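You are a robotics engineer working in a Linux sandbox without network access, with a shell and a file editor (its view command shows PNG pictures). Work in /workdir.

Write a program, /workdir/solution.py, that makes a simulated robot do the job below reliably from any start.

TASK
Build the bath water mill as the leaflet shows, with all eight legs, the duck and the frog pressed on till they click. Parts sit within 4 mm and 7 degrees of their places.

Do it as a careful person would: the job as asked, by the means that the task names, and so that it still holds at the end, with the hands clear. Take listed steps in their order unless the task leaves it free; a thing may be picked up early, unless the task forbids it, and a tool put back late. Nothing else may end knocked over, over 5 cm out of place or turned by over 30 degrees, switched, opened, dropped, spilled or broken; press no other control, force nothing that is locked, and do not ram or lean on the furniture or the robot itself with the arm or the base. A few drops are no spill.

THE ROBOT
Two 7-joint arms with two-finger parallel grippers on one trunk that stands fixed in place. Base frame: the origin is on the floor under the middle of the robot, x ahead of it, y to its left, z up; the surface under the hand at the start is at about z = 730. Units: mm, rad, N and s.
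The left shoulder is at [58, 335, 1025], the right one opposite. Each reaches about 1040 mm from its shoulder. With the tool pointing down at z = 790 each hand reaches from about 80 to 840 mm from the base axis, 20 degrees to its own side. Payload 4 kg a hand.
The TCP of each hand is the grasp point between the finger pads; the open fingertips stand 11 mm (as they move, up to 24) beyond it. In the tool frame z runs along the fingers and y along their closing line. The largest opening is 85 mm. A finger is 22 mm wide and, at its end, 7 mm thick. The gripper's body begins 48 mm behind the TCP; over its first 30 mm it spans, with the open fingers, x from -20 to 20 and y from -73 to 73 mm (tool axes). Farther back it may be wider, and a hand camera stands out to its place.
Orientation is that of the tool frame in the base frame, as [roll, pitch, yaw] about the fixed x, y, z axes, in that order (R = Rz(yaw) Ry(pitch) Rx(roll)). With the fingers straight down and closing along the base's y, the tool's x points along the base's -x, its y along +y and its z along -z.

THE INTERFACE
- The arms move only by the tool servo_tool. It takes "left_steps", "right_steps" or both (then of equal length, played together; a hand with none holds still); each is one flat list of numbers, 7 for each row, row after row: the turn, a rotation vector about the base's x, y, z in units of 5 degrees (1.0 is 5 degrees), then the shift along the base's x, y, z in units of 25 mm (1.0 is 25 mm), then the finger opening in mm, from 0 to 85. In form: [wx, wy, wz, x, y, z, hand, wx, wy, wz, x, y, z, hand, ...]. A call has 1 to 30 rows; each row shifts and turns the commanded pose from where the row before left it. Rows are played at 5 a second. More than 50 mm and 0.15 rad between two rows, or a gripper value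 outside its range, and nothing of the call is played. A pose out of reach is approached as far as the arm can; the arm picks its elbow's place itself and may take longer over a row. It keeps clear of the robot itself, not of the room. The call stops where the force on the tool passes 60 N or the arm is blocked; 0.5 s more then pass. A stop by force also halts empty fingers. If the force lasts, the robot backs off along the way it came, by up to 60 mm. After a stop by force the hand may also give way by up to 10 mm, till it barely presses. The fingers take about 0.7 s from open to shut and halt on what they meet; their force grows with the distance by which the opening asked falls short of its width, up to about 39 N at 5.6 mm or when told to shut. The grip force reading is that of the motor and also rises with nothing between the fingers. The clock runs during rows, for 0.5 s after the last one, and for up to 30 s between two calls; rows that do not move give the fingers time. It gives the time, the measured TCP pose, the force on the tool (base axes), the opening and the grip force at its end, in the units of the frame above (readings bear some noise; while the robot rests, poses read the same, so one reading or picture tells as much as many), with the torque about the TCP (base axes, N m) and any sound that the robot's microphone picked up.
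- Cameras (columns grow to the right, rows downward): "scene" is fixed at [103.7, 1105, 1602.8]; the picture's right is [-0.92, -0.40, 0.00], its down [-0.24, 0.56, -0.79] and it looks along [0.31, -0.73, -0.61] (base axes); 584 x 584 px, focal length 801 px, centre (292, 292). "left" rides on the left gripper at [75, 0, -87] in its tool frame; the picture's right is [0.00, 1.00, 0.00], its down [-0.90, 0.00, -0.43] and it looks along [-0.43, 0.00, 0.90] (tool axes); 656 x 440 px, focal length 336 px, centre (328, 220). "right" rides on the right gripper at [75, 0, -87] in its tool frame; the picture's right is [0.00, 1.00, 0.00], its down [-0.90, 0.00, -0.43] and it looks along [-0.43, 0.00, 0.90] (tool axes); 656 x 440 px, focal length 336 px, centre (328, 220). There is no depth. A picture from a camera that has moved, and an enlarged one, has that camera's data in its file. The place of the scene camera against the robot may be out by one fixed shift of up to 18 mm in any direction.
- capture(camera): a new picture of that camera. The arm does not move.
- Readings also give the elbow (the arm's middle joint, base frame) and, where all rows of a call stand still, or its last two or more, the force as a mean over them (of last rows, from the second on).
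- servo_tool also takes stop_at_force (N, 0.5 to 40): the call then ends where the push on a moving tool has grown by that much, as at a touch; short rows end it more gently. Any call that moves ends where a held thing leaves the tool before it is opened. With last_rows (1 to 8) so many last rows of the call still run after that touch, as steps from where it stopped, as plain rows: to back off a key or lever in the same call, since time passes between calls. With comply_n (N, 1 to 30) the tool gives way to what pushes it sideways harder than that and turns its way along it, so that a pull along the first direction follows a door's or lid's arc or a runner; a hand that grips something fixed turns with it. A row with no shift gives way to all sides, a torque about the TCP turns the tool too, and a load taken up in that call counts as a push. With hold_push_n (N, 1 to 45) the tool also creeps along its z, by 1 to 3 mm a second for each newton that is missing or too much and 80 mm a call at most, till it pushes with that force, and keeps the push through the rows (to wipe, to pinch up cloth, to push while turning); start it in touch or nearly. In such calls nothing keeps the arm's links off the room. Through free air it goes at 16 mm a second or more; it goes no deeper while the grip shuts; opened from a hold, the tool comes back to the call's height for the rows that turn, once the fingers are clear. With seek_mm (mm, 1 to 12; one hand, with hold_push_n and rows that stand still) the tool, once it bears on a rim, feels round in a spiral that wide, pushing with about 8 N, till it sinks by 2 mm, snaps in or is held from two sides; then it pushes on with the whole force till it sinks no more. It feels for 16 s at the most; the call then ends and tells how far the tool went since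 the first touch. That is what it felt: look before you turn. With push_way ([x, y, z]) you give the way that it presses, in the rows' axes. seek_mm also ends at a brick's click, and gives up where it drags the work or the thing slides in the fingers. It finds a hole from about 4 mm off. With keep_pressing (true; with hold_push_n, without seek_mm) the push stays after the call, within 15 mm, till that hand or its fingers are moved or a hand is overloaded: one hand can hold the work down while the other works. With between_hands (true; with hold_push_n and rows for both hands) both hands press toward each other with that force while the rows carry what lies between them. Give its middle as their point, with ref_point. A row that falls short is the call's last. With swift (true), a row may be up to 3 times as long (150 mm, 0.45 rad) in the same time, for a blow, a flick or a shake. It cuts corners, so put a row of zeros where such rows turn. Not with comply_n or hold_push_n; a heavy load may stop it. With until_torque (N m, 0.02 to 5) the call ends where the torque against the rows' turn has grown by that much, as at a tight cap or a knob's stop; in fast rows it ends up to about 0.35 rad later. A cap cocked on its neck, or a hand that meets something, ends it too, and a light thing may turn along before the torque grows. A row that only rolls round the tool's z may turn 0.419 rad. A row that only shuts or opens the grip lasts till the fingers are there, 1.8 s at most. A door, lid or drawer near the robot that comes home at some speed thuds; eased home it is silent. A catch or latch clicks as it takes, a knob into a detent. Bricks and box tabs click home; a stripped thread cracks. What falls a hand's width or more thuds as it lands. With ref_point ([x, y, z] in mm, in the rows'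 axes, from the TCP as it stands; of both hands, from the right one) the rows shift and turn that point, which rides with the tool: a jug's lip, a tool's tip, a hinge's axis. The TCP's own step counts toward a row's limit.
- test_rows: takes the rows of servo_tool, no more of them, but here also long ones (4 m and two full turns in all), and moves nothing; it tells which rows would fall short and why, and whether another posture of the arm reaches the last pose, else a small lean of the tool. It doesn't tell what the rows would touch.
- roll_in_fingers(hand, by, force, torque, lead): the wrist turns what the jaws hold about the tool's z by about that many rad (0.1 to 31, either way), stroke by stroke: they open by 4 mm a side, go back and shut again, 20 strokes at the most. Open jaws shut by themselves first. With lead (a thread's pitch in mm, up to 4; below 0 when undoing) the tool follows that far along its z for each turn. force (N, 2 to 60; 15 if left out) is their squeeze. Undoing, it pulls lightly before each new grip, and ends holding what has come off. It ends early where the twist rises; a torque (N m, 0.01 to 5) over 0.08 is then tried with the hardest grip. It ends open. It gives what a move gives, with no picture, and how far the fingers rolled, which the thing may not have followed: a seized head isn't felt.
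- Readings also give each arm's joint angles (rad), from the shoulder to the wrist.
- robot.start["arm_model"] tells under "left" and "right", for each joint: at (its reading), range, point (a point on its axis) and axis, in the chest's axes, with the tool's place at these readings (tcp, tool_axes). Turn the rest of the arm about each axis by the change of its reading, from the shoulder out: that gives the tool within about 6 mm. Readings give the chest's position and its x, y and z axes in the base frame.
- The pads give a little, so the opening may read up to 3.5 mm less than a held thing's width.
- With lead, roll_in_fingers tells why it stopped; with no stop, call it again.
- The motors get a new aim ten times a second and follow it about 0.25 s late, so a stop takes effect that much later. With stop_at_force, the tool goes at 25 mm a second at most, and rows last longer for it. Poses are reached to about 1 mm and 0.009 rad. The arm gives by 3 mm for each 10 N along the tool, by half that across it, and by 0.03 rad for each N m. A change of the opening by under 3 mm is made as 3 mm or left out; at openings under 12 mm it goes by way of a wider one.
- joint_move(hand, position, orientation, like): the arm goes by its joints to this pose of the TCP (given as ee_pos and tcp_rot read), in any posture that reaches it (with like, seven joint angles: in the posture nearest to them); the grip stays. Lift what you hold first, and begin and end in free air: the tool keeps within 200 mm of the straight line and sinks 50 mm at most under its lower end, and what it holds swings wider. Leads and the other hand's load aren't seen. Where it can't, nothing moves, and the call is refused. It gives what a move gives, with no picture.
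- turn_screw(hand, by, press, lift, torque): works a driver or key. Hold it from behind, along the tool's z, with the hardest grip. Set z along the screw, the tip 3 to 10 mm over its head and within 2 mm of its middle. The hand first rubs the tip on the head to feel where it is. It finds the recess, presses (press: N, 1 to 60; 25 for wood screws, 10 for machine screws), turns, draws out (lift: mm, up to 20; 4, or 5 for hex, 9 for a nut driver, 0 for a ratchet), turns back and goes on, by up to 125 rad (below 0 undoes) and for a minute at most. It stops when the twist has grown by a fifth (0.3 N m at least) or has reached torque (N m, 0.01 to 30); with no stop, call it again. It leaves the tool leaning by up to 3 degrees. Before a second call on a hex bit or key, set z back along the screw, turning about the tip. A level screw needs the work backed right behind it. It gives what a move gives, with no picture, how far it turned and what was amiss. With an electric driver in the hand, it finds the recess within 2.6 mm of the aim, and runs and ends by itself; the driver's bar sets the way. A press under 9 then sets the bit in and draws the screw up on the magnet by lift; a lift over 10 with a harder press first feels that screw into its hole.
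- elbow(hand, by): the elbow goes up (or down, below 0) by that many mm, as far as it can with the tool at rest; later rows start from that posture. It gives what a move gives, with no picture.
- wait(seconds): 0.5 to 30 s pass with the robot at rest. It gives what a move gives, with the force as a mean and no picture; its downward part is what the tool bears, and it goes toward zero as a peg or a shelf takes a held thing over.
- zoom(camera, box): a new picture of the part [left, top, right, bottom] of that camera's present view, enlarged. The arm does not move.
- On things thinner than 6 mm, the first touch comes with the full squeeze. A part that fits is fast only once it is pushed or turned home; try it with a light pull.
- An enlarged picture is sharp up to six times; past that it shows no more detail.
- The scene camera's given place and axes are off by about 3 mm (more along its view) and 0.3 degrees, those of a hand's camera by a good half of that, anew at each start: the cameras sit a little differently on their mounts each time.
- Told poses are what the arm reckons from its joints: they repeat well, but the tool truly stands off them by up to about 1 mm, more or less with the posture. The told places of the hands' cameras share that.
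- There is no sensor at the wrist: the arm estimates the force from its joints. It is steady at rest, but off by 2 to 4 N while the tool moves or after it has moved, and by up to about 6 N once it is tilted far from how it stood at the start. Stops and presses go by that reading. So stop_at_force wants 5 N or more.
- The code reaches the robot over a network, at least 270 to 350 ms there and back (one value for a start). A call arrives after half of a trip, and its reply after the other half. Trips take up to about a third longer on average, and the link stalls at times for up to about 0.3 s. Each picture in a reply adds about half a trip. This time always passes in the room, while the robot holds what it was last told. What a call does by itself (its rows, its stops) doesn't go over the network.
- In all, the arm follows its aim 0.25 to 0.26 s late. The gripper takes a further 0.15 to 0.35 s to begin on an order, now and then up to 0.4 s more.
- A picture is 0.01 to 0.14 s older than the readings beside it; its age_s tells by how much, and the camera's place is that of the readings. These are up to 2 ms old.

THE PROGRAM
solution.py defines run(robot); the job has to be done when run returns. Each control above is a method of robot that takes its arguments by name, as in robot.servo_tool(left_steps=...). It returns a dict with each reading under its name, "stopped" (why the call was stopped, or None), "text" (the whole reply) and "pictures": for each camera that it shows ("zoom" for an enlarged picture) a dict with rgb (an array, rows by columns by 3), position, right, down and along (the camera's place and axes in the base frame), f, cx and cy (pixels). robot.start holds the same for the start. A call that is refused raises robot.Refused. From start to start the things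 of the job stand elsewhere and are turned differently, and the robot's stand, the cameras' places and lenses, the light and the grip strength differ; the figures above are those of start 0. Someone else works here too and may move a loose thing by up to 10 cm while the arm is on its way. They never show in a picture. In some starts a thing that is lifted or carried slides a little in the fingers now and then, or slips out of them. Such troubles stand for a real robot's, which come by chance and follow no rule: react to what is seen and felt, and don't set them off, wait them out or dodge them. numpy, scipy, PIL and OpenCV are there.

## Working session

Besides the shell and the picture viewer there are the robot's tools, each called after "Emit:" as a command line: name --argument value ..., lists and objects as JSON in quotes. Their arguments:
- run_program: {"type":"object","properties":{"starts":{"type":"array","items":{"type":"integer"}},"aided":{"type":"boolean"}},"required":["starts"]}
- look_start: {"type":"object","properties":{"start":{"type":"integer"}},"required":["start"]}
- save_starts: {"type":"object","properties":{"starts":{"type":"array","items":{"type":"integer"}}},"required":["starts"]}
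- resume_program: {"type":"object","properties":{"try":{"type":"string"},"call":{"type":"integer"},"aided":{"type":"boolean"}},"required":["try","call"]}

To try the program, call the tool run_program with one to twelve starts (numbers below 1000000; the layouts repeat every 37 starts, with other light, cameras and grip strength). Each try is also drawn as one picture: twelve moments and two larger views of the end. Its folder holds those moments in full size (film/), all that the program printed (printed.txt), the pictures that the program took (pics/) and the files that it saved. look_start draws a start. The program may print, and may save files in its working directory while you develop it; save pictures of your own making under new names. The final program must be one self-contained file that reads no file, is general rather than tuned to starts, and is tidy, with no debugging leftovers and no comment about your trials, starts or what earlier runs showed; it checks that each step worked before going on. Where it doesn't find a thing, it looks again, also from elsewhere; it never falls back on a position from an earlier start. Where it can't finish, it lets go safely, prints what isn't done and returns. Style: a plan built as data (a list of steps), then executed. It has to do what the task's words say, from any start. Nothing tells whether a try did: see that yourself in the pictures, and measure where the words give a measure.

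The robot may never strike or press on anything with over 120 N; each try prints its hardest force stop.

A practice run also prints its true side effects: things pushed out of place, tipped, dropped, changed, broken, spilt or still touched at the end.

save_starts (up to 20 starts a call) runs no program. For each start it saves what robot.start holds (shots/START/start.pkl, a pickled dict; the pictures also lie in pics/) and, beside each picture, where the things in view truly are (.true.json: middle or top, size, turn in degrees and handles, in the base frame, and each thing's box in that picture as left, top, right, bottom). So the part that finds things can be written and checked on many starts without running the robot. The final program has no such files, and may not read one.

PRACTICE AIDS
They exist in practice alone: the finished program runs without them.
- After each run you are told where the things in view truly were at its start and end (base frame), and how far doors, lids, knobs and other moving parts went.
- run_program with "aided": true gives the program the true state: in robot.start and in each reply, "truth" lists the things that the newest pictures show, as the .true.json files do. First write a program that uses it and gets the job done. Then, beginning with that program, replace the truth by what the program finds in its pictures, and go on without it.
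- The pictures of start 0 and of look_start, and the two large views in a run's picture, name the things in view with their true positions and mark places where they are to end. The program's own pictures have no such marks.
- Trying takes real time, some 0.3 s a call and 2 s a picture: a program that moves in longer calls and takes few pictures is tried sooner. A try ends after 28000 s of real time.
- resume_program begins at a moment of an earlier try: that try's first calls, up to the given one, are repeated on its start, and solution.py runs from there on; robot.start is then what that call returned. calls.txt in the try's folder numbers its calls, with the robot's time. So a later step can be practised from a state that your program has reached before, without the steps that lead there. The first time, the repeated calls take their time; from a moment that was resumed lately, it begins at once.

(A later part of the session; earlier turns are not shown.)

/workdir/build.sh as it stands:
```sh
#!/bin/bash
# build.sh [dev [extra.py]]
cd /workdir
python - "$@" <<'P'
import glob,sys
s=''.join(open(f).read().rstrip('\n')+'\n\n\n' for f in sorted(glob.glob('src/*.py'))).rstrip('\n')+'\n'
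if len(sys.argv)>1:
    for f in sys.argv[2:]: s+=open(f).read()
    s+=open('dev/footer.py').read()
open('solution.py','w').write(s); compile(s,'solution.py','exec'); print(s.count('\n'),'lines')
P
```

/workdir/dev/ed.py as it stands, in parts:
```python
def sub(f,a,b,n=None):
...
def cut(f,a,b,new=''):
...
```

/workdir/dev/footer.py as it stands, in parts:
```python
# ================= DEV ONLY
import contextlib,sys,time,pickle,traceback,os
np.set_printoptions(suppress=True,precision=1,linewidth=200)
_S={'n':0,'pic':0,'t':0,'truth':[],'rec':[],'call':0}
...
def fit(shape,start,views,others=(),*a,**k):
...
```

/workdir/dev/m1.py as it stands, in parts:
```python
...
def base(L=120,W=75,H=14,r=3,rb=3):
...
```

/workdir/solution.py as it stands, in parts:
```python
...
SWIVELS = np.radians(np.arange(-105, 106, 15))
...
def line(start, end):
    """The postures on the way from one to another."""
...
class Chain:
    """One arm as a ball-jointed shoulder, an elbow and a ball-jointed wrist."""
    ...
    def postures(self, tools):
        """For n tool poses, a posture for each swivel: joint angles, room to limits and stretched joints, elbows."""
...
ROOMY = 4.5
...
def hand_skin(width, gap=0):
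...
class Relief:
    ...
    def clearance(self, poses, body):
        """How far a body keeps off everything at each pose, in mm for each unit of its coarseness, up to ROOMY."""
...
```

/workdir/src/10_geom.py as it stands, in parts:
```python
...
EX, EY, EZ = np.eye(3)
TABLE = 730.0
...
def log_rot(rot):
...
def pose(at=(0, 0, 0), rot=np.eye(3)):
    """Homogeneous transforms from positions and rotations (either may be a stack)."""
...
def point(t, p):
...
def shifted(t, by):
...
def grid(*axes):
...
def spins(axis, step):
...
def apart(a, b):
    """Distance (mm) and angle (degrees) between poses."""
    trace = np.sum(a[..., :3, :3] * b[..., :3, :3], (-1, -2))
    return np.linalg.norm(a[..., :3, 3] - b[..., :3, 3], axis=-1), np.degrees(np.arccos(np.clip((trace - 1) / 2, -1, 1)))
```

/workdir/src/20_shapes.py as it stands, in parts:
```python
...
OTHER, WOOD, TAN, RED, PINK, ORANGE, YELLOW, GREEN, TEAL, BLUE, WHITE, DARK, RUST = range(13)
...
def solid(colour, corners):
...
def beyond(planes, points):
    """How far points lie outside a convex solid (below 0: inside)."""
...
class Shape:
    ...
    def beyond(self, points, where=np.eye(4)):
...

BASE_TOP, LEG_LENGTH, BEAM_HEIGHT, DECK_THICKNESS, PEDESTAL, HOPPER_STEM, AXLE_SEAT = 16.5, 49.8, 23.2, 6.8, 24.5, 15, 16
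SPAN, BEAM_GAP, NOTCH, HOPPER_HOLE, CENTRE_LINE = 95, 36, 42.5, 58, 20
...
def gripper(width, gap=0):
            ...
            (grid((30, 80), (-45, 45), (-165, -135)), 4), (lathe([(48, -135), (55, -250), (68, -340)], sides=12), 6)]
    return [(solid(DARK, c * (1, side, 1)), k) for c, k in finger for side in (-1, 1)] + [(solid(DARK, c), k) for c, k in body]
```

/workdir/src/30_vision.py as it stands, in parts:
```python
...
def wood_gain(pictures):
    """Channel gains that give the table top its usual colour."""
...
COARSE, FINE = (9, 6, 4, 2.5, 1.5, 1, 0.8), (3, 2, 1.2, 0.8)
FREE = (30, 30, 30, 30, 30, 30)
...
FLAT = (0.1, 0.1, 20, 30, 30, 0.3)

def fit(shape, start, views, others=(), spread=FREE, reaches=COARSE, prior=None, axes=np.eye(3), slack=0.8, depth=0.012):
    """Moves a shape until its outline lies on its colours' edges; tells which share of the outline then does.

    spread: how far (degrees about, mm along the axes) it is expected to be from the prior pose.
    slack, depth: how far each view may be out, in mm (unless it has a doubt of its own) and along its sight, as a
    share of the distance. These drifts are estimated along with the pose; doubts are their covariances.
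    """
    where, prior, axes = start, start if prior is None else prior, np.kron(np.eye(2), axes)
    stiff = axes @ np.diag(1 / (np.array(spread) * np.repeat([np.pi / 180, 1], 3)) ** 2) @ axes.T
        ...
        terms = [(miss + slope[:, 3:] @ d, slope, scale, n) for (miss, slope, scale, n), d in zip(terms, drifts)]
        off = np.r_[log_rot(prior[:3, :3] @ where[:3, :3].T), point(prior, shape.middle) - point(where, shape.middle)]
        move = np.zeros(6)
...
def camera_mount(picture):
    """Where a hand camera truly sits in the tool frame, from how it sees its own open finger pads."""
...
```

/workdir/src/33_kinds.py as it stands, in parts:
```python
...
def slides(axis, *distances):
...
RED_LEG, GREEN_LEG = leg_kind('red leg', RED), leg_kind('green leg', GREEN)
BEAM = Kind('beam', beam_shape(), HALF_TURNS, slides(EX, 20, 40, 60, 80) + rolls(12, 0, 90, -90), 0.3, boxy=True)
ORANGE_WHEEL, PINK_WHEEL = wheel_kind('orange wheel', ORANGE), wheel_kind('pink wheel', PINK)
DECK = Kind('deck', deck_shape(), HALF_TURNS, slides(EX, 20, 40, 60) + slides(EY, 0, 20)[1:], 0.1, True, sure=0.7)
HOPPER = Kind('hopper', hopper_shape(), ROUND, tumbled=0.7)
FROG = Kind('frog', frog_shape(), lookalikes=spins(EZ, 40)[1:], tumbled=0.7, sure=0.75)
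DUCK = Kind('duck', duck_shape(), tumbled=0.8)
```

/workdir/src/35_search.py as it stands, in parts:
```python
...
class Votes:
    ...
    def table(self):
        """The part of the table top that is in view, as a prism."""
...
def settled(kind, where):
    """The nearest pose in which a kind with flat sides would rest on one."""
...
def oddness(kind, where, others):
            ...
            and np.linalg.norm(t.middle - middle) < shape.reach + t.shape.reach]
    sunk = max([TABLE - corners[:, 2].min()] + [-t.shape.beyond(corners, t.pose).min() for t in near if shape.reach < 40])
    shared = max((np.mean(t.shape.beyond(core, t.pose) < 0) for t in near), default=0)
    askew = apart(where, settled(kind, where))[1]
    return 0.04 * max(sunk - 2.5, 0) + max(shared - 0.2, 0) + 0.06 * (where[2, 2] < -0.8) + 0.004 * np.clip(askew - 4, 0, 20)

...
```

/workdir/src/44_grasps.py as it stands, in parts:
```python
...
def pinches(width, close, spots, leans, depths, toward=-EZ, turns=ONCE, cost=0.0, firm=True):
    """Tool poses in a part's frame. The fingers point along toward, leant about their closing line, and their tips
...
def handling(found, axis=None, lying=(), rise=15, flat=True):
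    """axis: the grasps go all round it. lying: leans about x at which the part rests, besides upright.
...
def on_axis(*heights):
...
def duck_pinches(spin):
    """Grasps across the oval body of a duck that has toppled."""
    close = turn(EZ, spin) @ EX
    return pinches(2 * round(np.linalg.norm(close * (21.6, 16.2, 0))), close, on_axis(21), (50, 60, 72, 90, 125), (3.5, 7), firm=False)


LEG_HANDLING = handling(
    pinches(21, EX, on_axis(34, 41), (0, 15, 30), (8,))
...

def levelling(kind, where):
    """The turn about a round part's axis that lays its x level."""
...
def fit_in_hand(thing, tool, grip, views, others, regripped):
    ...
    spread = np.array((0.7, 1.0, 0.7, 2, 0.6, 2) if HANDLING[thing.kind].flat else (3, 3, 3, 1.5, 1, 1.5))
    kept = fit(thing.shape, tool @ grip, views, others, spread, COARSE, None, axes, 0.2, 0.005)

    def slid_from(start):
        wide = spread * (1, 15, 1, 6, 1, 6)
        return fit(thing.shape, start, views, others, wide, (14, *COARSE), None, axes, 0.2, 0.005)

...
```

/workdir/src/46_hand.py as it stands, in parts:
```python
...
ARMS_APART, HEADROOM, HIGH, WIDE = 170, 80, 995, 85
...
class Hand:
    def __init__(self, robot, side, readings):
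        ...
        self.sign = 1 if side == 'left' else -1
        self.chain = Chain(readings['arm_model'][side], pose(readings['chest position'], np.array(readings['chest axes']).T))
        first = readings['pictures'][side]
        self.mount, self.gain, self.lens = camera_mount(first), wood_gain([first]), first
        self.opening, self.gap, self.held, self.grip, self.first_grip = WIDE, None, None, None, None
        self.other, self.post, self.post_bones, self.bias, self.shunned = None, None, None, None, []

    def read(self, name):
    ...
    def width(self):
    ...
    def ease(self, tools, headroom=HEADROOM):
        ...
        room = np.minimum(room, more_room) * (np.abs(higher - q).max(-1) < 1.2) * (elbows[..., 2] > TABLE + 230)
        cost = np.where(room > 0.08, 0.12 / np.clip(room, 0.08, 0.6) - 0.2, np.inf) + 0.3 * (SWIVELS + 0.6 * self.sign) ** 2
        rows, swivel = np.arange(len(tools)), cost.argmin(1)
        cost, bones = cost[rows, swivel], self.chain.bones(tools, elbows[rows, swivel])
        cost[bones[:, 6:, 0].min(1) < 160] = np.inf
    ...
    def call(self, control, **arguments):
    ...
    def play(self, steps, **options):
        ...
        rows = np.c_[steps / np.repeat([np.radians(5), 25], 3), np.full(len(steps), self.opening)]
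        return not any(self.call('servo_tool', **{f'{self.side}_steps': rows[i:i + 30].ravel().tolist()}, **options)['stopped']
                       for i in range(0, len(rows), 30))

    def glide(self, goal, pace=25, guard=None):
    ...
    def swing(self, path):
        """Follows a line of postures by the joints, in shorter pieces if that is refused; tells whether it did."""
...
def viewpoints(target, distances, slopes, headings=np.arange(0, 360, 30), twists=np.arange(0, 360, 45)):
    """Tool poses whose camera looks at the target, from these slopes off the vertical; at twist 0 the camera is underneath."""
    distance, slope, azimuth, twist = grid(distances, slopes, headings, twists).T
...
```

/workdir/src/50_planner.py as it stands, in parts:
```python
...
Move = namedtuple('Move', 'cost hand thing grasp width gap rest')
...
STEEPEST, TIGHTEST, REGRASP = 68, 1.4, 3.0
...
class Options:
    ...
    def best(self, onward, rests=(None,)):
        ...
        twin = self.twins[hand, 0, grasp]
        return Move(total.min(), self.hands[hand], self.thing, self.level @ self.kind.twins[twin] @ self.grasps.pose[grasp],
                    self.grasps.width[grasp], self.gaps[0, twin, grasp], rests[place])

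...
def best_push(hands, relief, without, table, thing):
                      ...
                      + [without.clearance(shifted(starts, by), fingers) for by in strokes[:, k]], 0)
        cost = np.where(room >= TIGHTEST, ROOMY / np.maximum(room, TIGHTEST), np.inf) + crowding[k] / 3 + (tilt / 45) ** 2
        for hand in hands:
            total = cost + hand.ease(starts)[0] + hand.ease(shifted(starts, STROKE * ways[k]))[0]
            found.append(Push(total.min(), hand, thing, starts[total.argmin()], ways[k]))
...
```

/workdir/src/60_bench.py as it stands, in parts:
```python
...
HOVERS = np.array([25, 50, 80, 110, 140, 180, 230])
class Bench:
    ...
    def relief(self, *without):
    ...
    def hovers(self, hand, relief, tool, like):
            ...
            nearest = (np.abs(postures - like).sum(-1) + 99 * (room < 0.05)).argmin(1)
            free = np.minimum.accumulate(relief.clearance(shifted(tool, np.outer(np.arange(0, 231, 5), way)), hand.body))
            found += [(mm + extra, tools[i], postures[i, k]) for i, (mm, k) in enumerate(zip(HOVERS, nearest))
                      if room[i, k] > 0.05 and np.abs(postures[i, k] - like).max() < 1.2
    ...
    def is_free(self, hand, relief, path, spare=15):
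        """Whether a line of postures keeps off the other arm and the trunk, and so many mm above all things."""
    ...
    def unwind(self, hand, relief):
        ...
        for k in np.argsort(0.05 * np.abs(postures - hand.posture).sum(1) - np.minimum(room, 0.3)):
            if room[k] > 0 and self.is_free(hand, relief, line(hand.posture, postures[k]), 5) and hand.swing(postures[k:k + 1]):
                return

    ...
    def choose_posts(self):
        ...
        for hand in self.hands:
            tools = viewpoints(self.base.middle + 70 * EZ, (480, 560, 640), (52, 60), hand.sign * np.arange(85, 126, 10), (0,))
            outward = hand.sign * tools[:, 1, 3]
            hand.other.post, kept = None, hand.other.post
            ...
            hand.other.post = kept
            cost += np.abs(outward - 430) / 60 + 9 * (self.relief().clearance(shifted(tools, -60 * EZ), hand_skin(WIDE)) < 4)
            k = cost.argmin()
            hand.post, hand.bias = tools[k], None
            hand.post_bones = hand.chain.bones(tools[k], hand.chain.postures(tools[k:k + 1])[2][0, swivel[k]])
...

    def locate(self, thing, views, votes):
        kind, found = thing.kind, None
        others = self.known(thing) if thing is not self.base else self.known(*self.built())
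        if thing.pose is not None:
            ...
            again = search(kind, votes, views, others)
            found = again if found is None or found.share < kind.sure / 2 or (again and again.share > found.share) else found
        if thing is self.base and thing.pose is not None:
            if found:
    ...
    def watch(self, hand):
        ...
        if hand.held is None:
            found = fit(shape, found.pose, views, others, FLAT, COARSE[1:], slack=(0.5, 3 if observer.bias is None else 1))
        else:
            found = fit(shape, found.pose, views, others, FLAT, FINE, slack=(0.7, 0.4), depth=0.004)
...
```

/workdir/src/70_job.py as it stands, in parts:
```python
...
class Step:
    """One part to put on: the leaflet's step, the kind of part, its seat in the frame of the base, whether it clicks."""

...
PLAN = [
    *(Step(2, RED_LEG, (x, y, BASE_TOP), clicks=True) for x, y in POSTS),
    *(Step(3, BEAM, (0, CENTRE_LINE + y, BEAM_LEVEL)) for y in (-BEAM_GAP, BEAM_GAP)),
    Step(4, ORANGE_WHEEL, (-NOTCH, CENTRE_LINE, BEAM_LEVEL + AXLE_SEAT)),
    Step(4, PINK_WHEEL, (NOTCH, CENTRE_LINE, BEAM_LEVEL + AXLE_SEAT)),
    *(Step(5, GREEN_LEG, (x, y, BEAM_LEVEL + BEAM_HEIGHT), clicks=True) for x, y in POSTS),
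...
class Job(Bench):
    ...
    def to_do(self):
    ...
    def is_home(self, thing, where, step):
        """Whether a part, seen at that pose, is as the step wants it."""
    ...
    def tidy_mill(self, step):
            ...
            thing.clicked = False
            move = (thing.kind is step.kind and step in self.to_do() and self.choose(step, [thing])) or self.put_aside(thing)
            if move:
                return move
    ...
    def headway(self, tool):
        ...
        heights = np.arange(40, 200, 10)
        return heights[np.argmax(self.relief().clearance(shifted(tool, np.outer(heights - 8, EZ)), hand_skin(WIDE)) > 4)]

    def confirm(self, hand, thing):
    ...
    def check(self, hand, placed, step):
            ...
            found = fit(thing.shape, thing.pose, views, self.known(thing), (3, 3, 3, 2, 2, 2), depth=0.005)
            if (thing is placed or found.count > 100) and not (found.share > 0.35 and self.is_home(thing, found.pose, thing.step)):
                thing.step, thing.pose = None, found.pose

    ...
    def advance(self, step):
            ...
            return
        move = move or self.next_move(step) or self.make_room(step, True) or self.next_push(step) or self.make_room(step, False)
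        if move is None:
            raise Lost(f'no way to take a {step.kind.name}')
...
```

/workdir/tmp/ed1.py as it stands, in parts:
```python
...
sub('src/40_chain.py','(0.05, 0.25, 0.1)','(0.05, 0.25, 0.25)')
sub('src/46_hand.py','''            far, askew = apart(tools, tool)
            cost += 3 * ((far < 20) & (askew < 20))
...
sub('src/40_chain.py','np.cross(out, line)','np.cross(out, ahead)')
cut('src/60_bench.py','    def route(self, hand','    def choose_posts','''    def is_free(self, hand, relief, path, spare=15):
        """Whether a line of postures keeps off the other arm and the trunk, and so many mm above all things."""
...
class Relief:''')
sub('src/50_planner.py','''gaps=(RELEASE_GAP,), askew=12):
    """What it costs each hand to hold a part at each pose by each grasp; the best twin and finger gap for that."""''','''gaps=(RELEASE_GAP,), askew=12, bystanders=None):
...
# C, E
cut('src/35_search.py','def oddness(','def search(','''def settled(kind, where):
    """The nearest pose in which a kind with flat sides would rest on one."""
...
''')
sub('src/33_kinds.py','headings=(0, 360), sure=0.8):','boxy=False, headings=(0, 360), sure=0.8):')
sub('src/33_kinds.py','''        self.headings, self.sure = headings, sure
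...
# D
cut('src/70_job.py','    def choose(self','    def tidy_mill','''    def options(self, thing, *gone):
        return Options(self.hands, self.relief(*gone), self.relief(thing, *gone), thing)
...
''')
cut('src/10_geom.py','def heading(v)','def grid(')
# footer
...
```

```bash
cd /workdir/dev; python - <<'P'
from ed import *
sub('src/10_geom.py',"""    trace = np.sum(a[..., :3, :3] * b[..., :3, :3], (-1, -2))
    return np.linalg.norm(a[..., :3, 3] - b[..., :3, 3], axis=-1), np.degrees(np.arccos(np.clip((trace - 1) / 2, -1, 1)))""",
"""    cosine = (np.sum(a[..., :3, :3] * b[..., :3, :3], (-1, -2)) - 1) / 2
    return np.linalg.norm(a[..., :3, 3] - b[..., :3, 3], axis=-1), np.degrees(np.arccos(np.clip(cosine, -1, 1)))""")
sub('src/10_geom.py',"import contextlib\n",'''"""Builds the bath water mill.

The job is a list of steps (PLAN). Things are found by fitting the outlines of their shapes to the hand cameras'
pictures. For each step the robot picks a hand and a grasp, regrasping or making room where it must, lines the part
up with its seat by sight, lowers or presses it home, and looks whether it sits there. Units: mm, N and degrees.
"""
import contextlib
''')
sub('src/20_shapes.py',"BASE_TOP, LEG_LENGTH, BEAM_HEIGHT, DECK_THICKNESS, PEDESTAL, HOPPER_STEM, AXLE_SEAT = 16.5, 49.8, 23.2, 6.8, 24.5, 15, 16",
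"BASE_TOP, LEG_LENGTH, BEAM_HEIGHT, AXLE_SEAT = 16.5, 49.8, 23.2, 16\nDECK_THICKNESS, PEDESTAL, HOPPER_STEM = 6.8, 24.5, 15")
sub('src/20_shapes.py',"    return [(solid(DARK, c * (1, side, 1)), k) for c, k in finger for side in (-1, 1)] + [(solid(DARK, c), k) for c, k in body]",
"    fingers = [(corners * (1, side, 1), k) for corners, k in finger for side in (-1, 1)]\n    return [(solid(DARK, corners), k) for corners, k in fingers + body]")
sub('src/30_vision.py',"def fit(shape, start, views, others=(), spread=FREE, reaches=COARSE, prior=None, axes=np.eye(3), slack=0.8, depth=0.012):","def fit(shape, start, views, others=(), spread=FREE, reaches=COARSE, axes=np.eye(3), slack=0.8, depth=0.012):")
sub('src/30_vision.py',"    spread: how far (degrees about, mm along the axes) it is expected to be from the prior pose.\n","    spread: how far (degrees about, mm along the axes) it is expected to be from the start.\n    reaches: within how many mm each round looks for the edges.\n")
sub('src/30_vision.py',"    where, prior, axes = start, start if prior is None else prior, np.kron(np.eye(2), axes)","    where, axes = start, np.kron(np.eye(2), axes)")
sub('src/30_vision.py',"log_rot(prior[:3, :3] @ where[:3, :3].T), point(prior, shape.middle)","log_rot(start[:3, :3] @ where[:3, :3].T), point(start, shape.middle)")
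sub('src/44_grasps.py',"COARSE, None, axes, 0.2, 0.005)","COARSE, axes, slack=0.2, depth=0.005)")
sub('src/44_grasps.py',"(14, *COARSE), None, axes, 0.2, 0.005)","(14, *COARSE), axes, slack=0.2, depth=0.005)")
sub('src/35_search.py',"""    sunk = max([TABLE - corners[:, 2].min()] + [-t.shape.beyond(corners, t.pose).min() for t in near if shape.reach < 40])
""","""    depths = [-t.shape.beyond(corners, t.pose).min() for t in near if shape.reach < 40]
    sunk = max([TABLE - corners[:, 2].min()] + depths)
""")
sub('src/35_search.py',"""    askew = apart(where, settled(kind, where))[1]
    return 0.04 * max(sunk - 2.5, 0) + max(shared - 0.2, 0) + 0.06 * (where[2, 2] < -0.8) + 0.004 * np.clip(askew - 4, 0, 20)""",
"""    upside_down, askew = where[2, 2] < -0.8, apart(where, settled(kind, where))[1]
    return 0.04 * max(sunk - 2.5, 0) + max(shared - 0.2, 0) + 0.06 * upside_down + 0.004 * np.clip(askew - 4, 0, 20)""")
sub('src/44_grasps.py',"""    return pinches(2 * round(np.linalg.norm(close * (21.6, 16.2, 0))), close, on_axis(21), (50, 60, 72, 90, 125), (3.5, 7), firm=False)""",
"""    width = 2 * round(np.linalg.norm(close * (21.6, 16.2, 0)))
    return pinches(width, close, on_axis(21), (50, 60, 72, 90, 125), (3.5, 7), firm=False)""")
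cut('src/44_grasps.py','LEG_HANDLING = handling(','def levelling','''BEAM_SPOTS = (0, -18, 18, -66, 66)
LEG_HANDLING = handling(
    pinches(21, EX, on_axis(34, 41), (0, 15, 30), (8,))
    + pinches(21, EX, on_axis(30, 38, 22, 45, 14), (35, 45, 55, 65), (1.5, 4, 7))
    + pinches(21, EX, on_axis(26, 38, 14, 47, 3), (75, 90, 110, 130, 155), (4, 7.5), firm=False)
    + pinches(61, EZ, on_axis(30.5), (0,), (6, 8.5), EY, cost=1, firm=False),
    axis=EZ, lying=[90])
WHEEL_HANDLING = handling(
    pinches(36, EY, on_axis(22), (0,), (2, 7))
    + pinches(72, EX, [16.7 * EY], (-30, -45, -60), (8,), cost=1, firm=False),
    axis=EY, rise=18)
BEAM_HANDLING = handling(
    pinches(18, EY, grid(BEAM_SPOTS, [0], [12]), (-40, -25, -12, 0, 12, 25, 40), (1, 4, 8))
    + pinches(23, EZ, grid(BEAM_SPOTS, [0], [11.5]), (-25, 0, 25), (1, 6), EY, firm=False)
    + pinches(10, EX, grid((-SPAN, SPAN), [4], [32.3]), (45, 55), (-1.5, 0), cost=1, firm=False),
    lying=[90])
DECK_HANDLING = handling(
    pinches(24, EX, on_axis(17), (0, 12, 24, 36, 48), (0, 2.5, 5, 7), turns=spins(EZ, 30)[:6]),
    axis=EZ)
HOPPER_HANDLING = handling(
    pinches(54, EX, on_axis(45), (0, 15, 30, 45), (8, 12))
    + pinches(54, EX, on_axis(45), (60, 75, 95, 115, 135), (2, 6, 10), firm=False),
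    axis=EZ, lying=[67], rise=19)
FROG_HANDLING = handling(
    pinches(34, EX, on_axis(21), (0, 14, 18, 23, 30), (7,), turns=spins(EZ, 20))
    + pinches(34, EX, on_axis(21), (42, 58, 90, 125), (8,), turns=spins(EZ, 30), firm=False),
    axis=EZ, lying=[90], flat=False)
DUCK_HANDLING = handling(
    pinches(32, EY, on_axis(22), (-45, -30, -15, 0, 15, 30, 45), (3, 5, 9))
    + [grasp for spin in range(0, 360, 15) for grasp in duck_pinches(spin)],
    lying=[90, -90], flat=False)
HANDLING = {RED_LEG: LEG_HANDLING, GREEN_LEG: LEG_HANDLING, ORANGE_WHEEL: WHEEL_HANDLING, PINK_WHEEL: WHEEL_HANDLING,
            BEAM: BEAM_HANDLING, DECK: DECK_HANDLING, HOPPER: HOPPER_HANDLING, FROG: FROG_HANDLING, DUCK: DUCK_HANDLING}


''')
sub('src/46_hand.py',"""        self.chain = Chain(readings['arm_model'][side], pose(readings['chest position'], np.array(readings['chest axes']).T))
        first = readings['pictures'][side]
        self.mount, self.gain, self.lens = camera_mount(first), wood_gain([first]), first
        self.opening, self.gap, self.held, self.grip, self.first_grip = WIDE, None, None, None, None
        self.other, self.post, self.post_bones, self.bias, self.shunned = None, None, None, None, []
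""","""        chest = pose(readings['chest position'], np.array(readings['chest axes']).T)
        self.chain = Chain(readings['arm_model'][side], chest)
        first = readings['pictures'][side]
        self.mount, self.gain, self.lens = camera_mount(first), wood_gain([first]), first
        self.other = None
        self.opening, self.gap = WIDE, None  # the opening asked for, and how far each finger may open to let go
        self.held, self.grip = None, None  # the part in the fingers, and its pose in the tool frame
        self.first_grip, self.first_width = None, None  # that pose and the opening before any sliding
        self.post, self.post_bones = None, None  # where the hand waits, and where its arm is then
        self.bias = None  # how far its camera is out at the post, against that of the other hand
        self.shunned = []  # tool poses that are better not tried again
""")
sub('src/46_hand.py',"""        cost = np.where(room > 0.08, 0.12 / np.clip(room, 0.08, 0.6) - 0.2, np.inf) + 0.3 * (SWIVELS + 0.6 * self.sign) ** 2
""","""        cost = np.where(room > 0.08, 0.12 / np.clip(room, 0.08, 0.6) - 0.2, np.inf)
        cost += 0.3 * (SWIVELS + 0.6 * self.sign) ** 2
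""")
sub('src/46_hand.py',"""        return not any(self.call('servo_tool', **{f'{self.side}_steps': rows[i:i + 30].ravel().tolist()}, **options)['stopped']
                       for i in range(0, len(rows), 30))
""","""        calls = ({f'{self.side}_steps': rows[i:i + 30].ravel().tolist(), **options} for i in range(0, len(rows), 30))
        return not any(self.call('servo_tool', **arguments)['stopped'] for arguments in calls)
""")
sub('src/46_hand.py','''    """Tool poses whose camera looks at the target, from these slopes off the vertical; at twist 0 the camera is underneath."""''',
'''    """Tool poses whose camera looks at the target from these slopes off the vertical; at twist 0 it is underneath."""''')
sub('src/50_planner.py',"""        return Move(total.min(), self.hands[hand], self.thing, self.level @ self.kind.twins[twin] @ self.grasps.pose[grasp],
                    self.grasps.width[grasp], self.gaps[0, twin, grasp], rests[place])""",
"""        tool = self.level @ self.kind.twins[twin] @ self.grasps.pose[grasp]
        return Move(total.min(), self.hands[hand], self.thing, tool, self.grasps.width[grasp],
                    self.gaps[0, twin, grasp], rests[place])""")
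sub('src/50_planner.py',"""        cost = np.where(room >= TIGHTEST, ROOMY / np.maximum(room, TIGHTEST), np.inf) + crowding[k] / 3 + (tilt / 45) ** 2
""","""        cost = np.where(room >= TIGHTEST, ROOMY / np.maximum(room, TIGHTEST), np.inf)
        cost += crowding[k] / 3 + (tilt / 45) ** 2
""")
sub('src/60_bench.py',"""            free = np.minimum.accumulate(relief.clearance(shifted(tool, np.outer(np.arange(0, 231, 5), way)), hand.body))
""","""            track = shifted(tool, np.outer(np.arange(0, HOVERS[-1] + 1, 5), way))
            free = np.minimum.accumulate(relief.clearance(track, hand.body))
""")
sub('src/60_bench.py',"""            if room[k] > 0 and self.is_free(hand, relief, line(hand.posture, postures[k]), 5) and hand.swing(postures[k:k + 1]):
                return""","""            path = line(hand.posture, postures[k])
            if room[k] > 0 and self.is_free(hand, relief, path, 5) and hand.swing(path[-1:]):
                return""")
sub('src/60_bench.py',"""            tools = viewpoints(self.base.middle + 70 * EZ, (480, 560, 640), (52, 60), hand.sign * np.arange(85, 126, 10), (0,))
""","""            headings = hand.sign * np.arange(85, 126, 10)
            tools = viewpoints(self.base.middle + 70 * EZ, (480, 560, 640), (52, 60), headings, twists=(0,))
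""")
sub('src/60_bench.py',"""            cost += np.abs(outward - 430) / 60 + 9 * (self.relief().clearance(shifted(tools, -60 * EZ), hand_skin(WIDE)) < 4)
            k = cost.argmin()
""","""            low = self.relief().clearance(shifted(tools, -60 * EZ), hand_skin(WIDE)) < 4
            k = np.argmin(cost + np.abs(outward - 430) / 60 + 9 * low)
""")
sub('src/60_bench.py',"""            found = again if found is None or found.share < kind.sure / 2 or (again and again.share > found.share) else found
""","""            if found is None or found.share < kind.sure / 2 or (again and again.share > found.share):
                found = again
""")
sub('src/60_bench.py',"""    def locate(self, thing, views, votes):
""",'''    def locate(self, thing, views, votes):
        """Looks for a thing where it was last seen, and else all over the table."""
''')
sub('src/60_bench.py',"""            found = fit(shape, found.pose, views, others, FLAT, COARSE[1:], slack=(0.5, 3 if observer.bias is None else 1))
""","""            slack = (0.5, 3 if observer.bias is None else 1)
            found = fit(shape, found.pose, views, others, FLAT, COARSE[1:], slack=slack)
""")
sub('src/70_job.py','''    """One part to put on: the leaflet's step, the kind of part, its seat in the frame of the base, whether it clicks."""''',
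'''    """One part to put on: the leaflet's step, the kind of part, its seat on the base and whether it clicks."""''')
sub('src/70_job.py',"""            move = (thing.kind is step.kind and step in self.to_do() and self.choose(step, [thing])) or self.put_aside(thing)
""","""            wanted = thing.kind is step.kind and step in self.to_do()
            move = (wanted and self.choose(step, [thing])) or self.put_aside(thing)
""")
sub('src/70_job.py',"""        return heights[np.argmax(self.relief().clearance(shifted(tool, np.outer(heights - 8, EZ)), hand_skin(WIDE)) > 4)]
""","""        room = self.relief().clearance(shifted(tool, np.outer(heights - 8, EZ)), hand_skin(WIDE))
        return heights[np.argmax(room > 4)]
""")
sub('src/70_job.py',"""            if (thing is placed or found.count > 100) and not (found.share > 0.35 and self.is_home(thing, found.pose, thing.step)):
""","""            home = found.share > 0.35 and self.is_home(thing, found.pose, thing.step)
            if (thing is placed or found.count > 100) and not home:
""")
sub('src/70_job.py',"""        move = move or self.next_move(step) or self.make_room(step, True) or self.next_push(step) or self.make_room(step, False)
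""","""        move = (move or self.next_move(step) or self.make_room(step, enough=True) or self.next_push(step)
                or self.make_room(step, enough=False))
""")
sub('src/33_kinds.py',"slides(EX, 20, 40, 60) + slides(EY, 0, 20)[1:], 0.1, True, sure=0.7)","[pose()] + slides(EX, 20, 40, 60) + slides(EY, 20), 0.1, True, sure=0.7)")
P
cd ..; ./build.sh; awk 'length>120{print FILENAME":"FNR": "length}' src/*; grep -n "prior\|None, axes" src/* dev/footer.py; python -m pyflakes solution.py 2>&1 | head
```

```text
1984 lines
python3.13: No module named pyflakes
```

```bash
cd /workdir/dev; (python o9.py 019_start20 019_start45 019_start14 > ../tmp/o9_a.txt 2>&1 &); python o9.py 019_start47 019_start24 019_start25 > ../tmp/o9_b.txt 2>&1; sleep 30; cat ../tmp/o9_a.txt ../tmp/o9_b.txt
```

```text
start20 60 red leg 1 0.90/100 [  0.51  -1.17 -31.25] 2.0 
start20 65 red leg 1 0.91/100 [  0.41  -0.03 -31.18] 0.0 
start20 70 red leg 1 0.90/105 [  0.17   0.35 -34.36] 3.0 
start20 75 red leg 1 0.87/108 [  0.12   0.01 -32.92] 2.0 
start20 80 red leg 1 0.88/100 [ -0.16  -0.42 -31.41] 2.0 
start20 85 red leg 1 0.94/102 [  0.15   0.35 -30.83] 1.0 
start20 90 red leg 1 0.85/107 [ -0.38  -0.47 -34.86] 1.0 
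start20 95 red leg 1 0.95/101 [  0.17   1.42 -34.41] 2.0 
start20 163 red leg 1 0.73/28 [-0.11  0.01  0.35] 2.0 (was slid)
start20 195 red leg 2 0.63/171 [-1.36 -0.46 -2.67] 1.0 
019_start20 91 22
start45 178 red leg 1 0.88/107 [-0.5  -0.41 -7.78] 10.0 (was slid)
start45 184 red leg 2 0.95/172 [3.23 0.71 0.21] 12.0 (was slid)
start45 439 orange wheel 1 0.74/90 [  2.44  17.38 -30.17] 1.0 (was slid)
start45 444 orange wheel 2 0.57/173 [-26.84  18.67 -11.68] 29.0 (was slid)
019_start45 78 20
start14 65 red leg 2 0.66/135 [ 0.04  0.15 -0.39] 2.0 (was slid)
start14 691 green leg 2 0.68/151 [-0.09  0.24 -0.48] 2.0 
start14 694 green leg 2 0.59/155 [ 0.08  0.66 -0.63] 3.0 
019_start14 81 19
start47 59 red leg 2 0.63/127 [-0.1  -0.11 -0.13] 1.0 
019_start47 76 18
019_start24 81 18
start25 214 red leg 2 0.66/188 [-0.68  1.79  1.79] 5.0 (was slid)
start25 223 red leg 2 0.55/191 [ 0.67 -1.78 -1.69] 3.0 (was slid)
019_start25 21 4
```

```bash
cd /workdir; ./build.sh dev
```

```text
2134 lines
```

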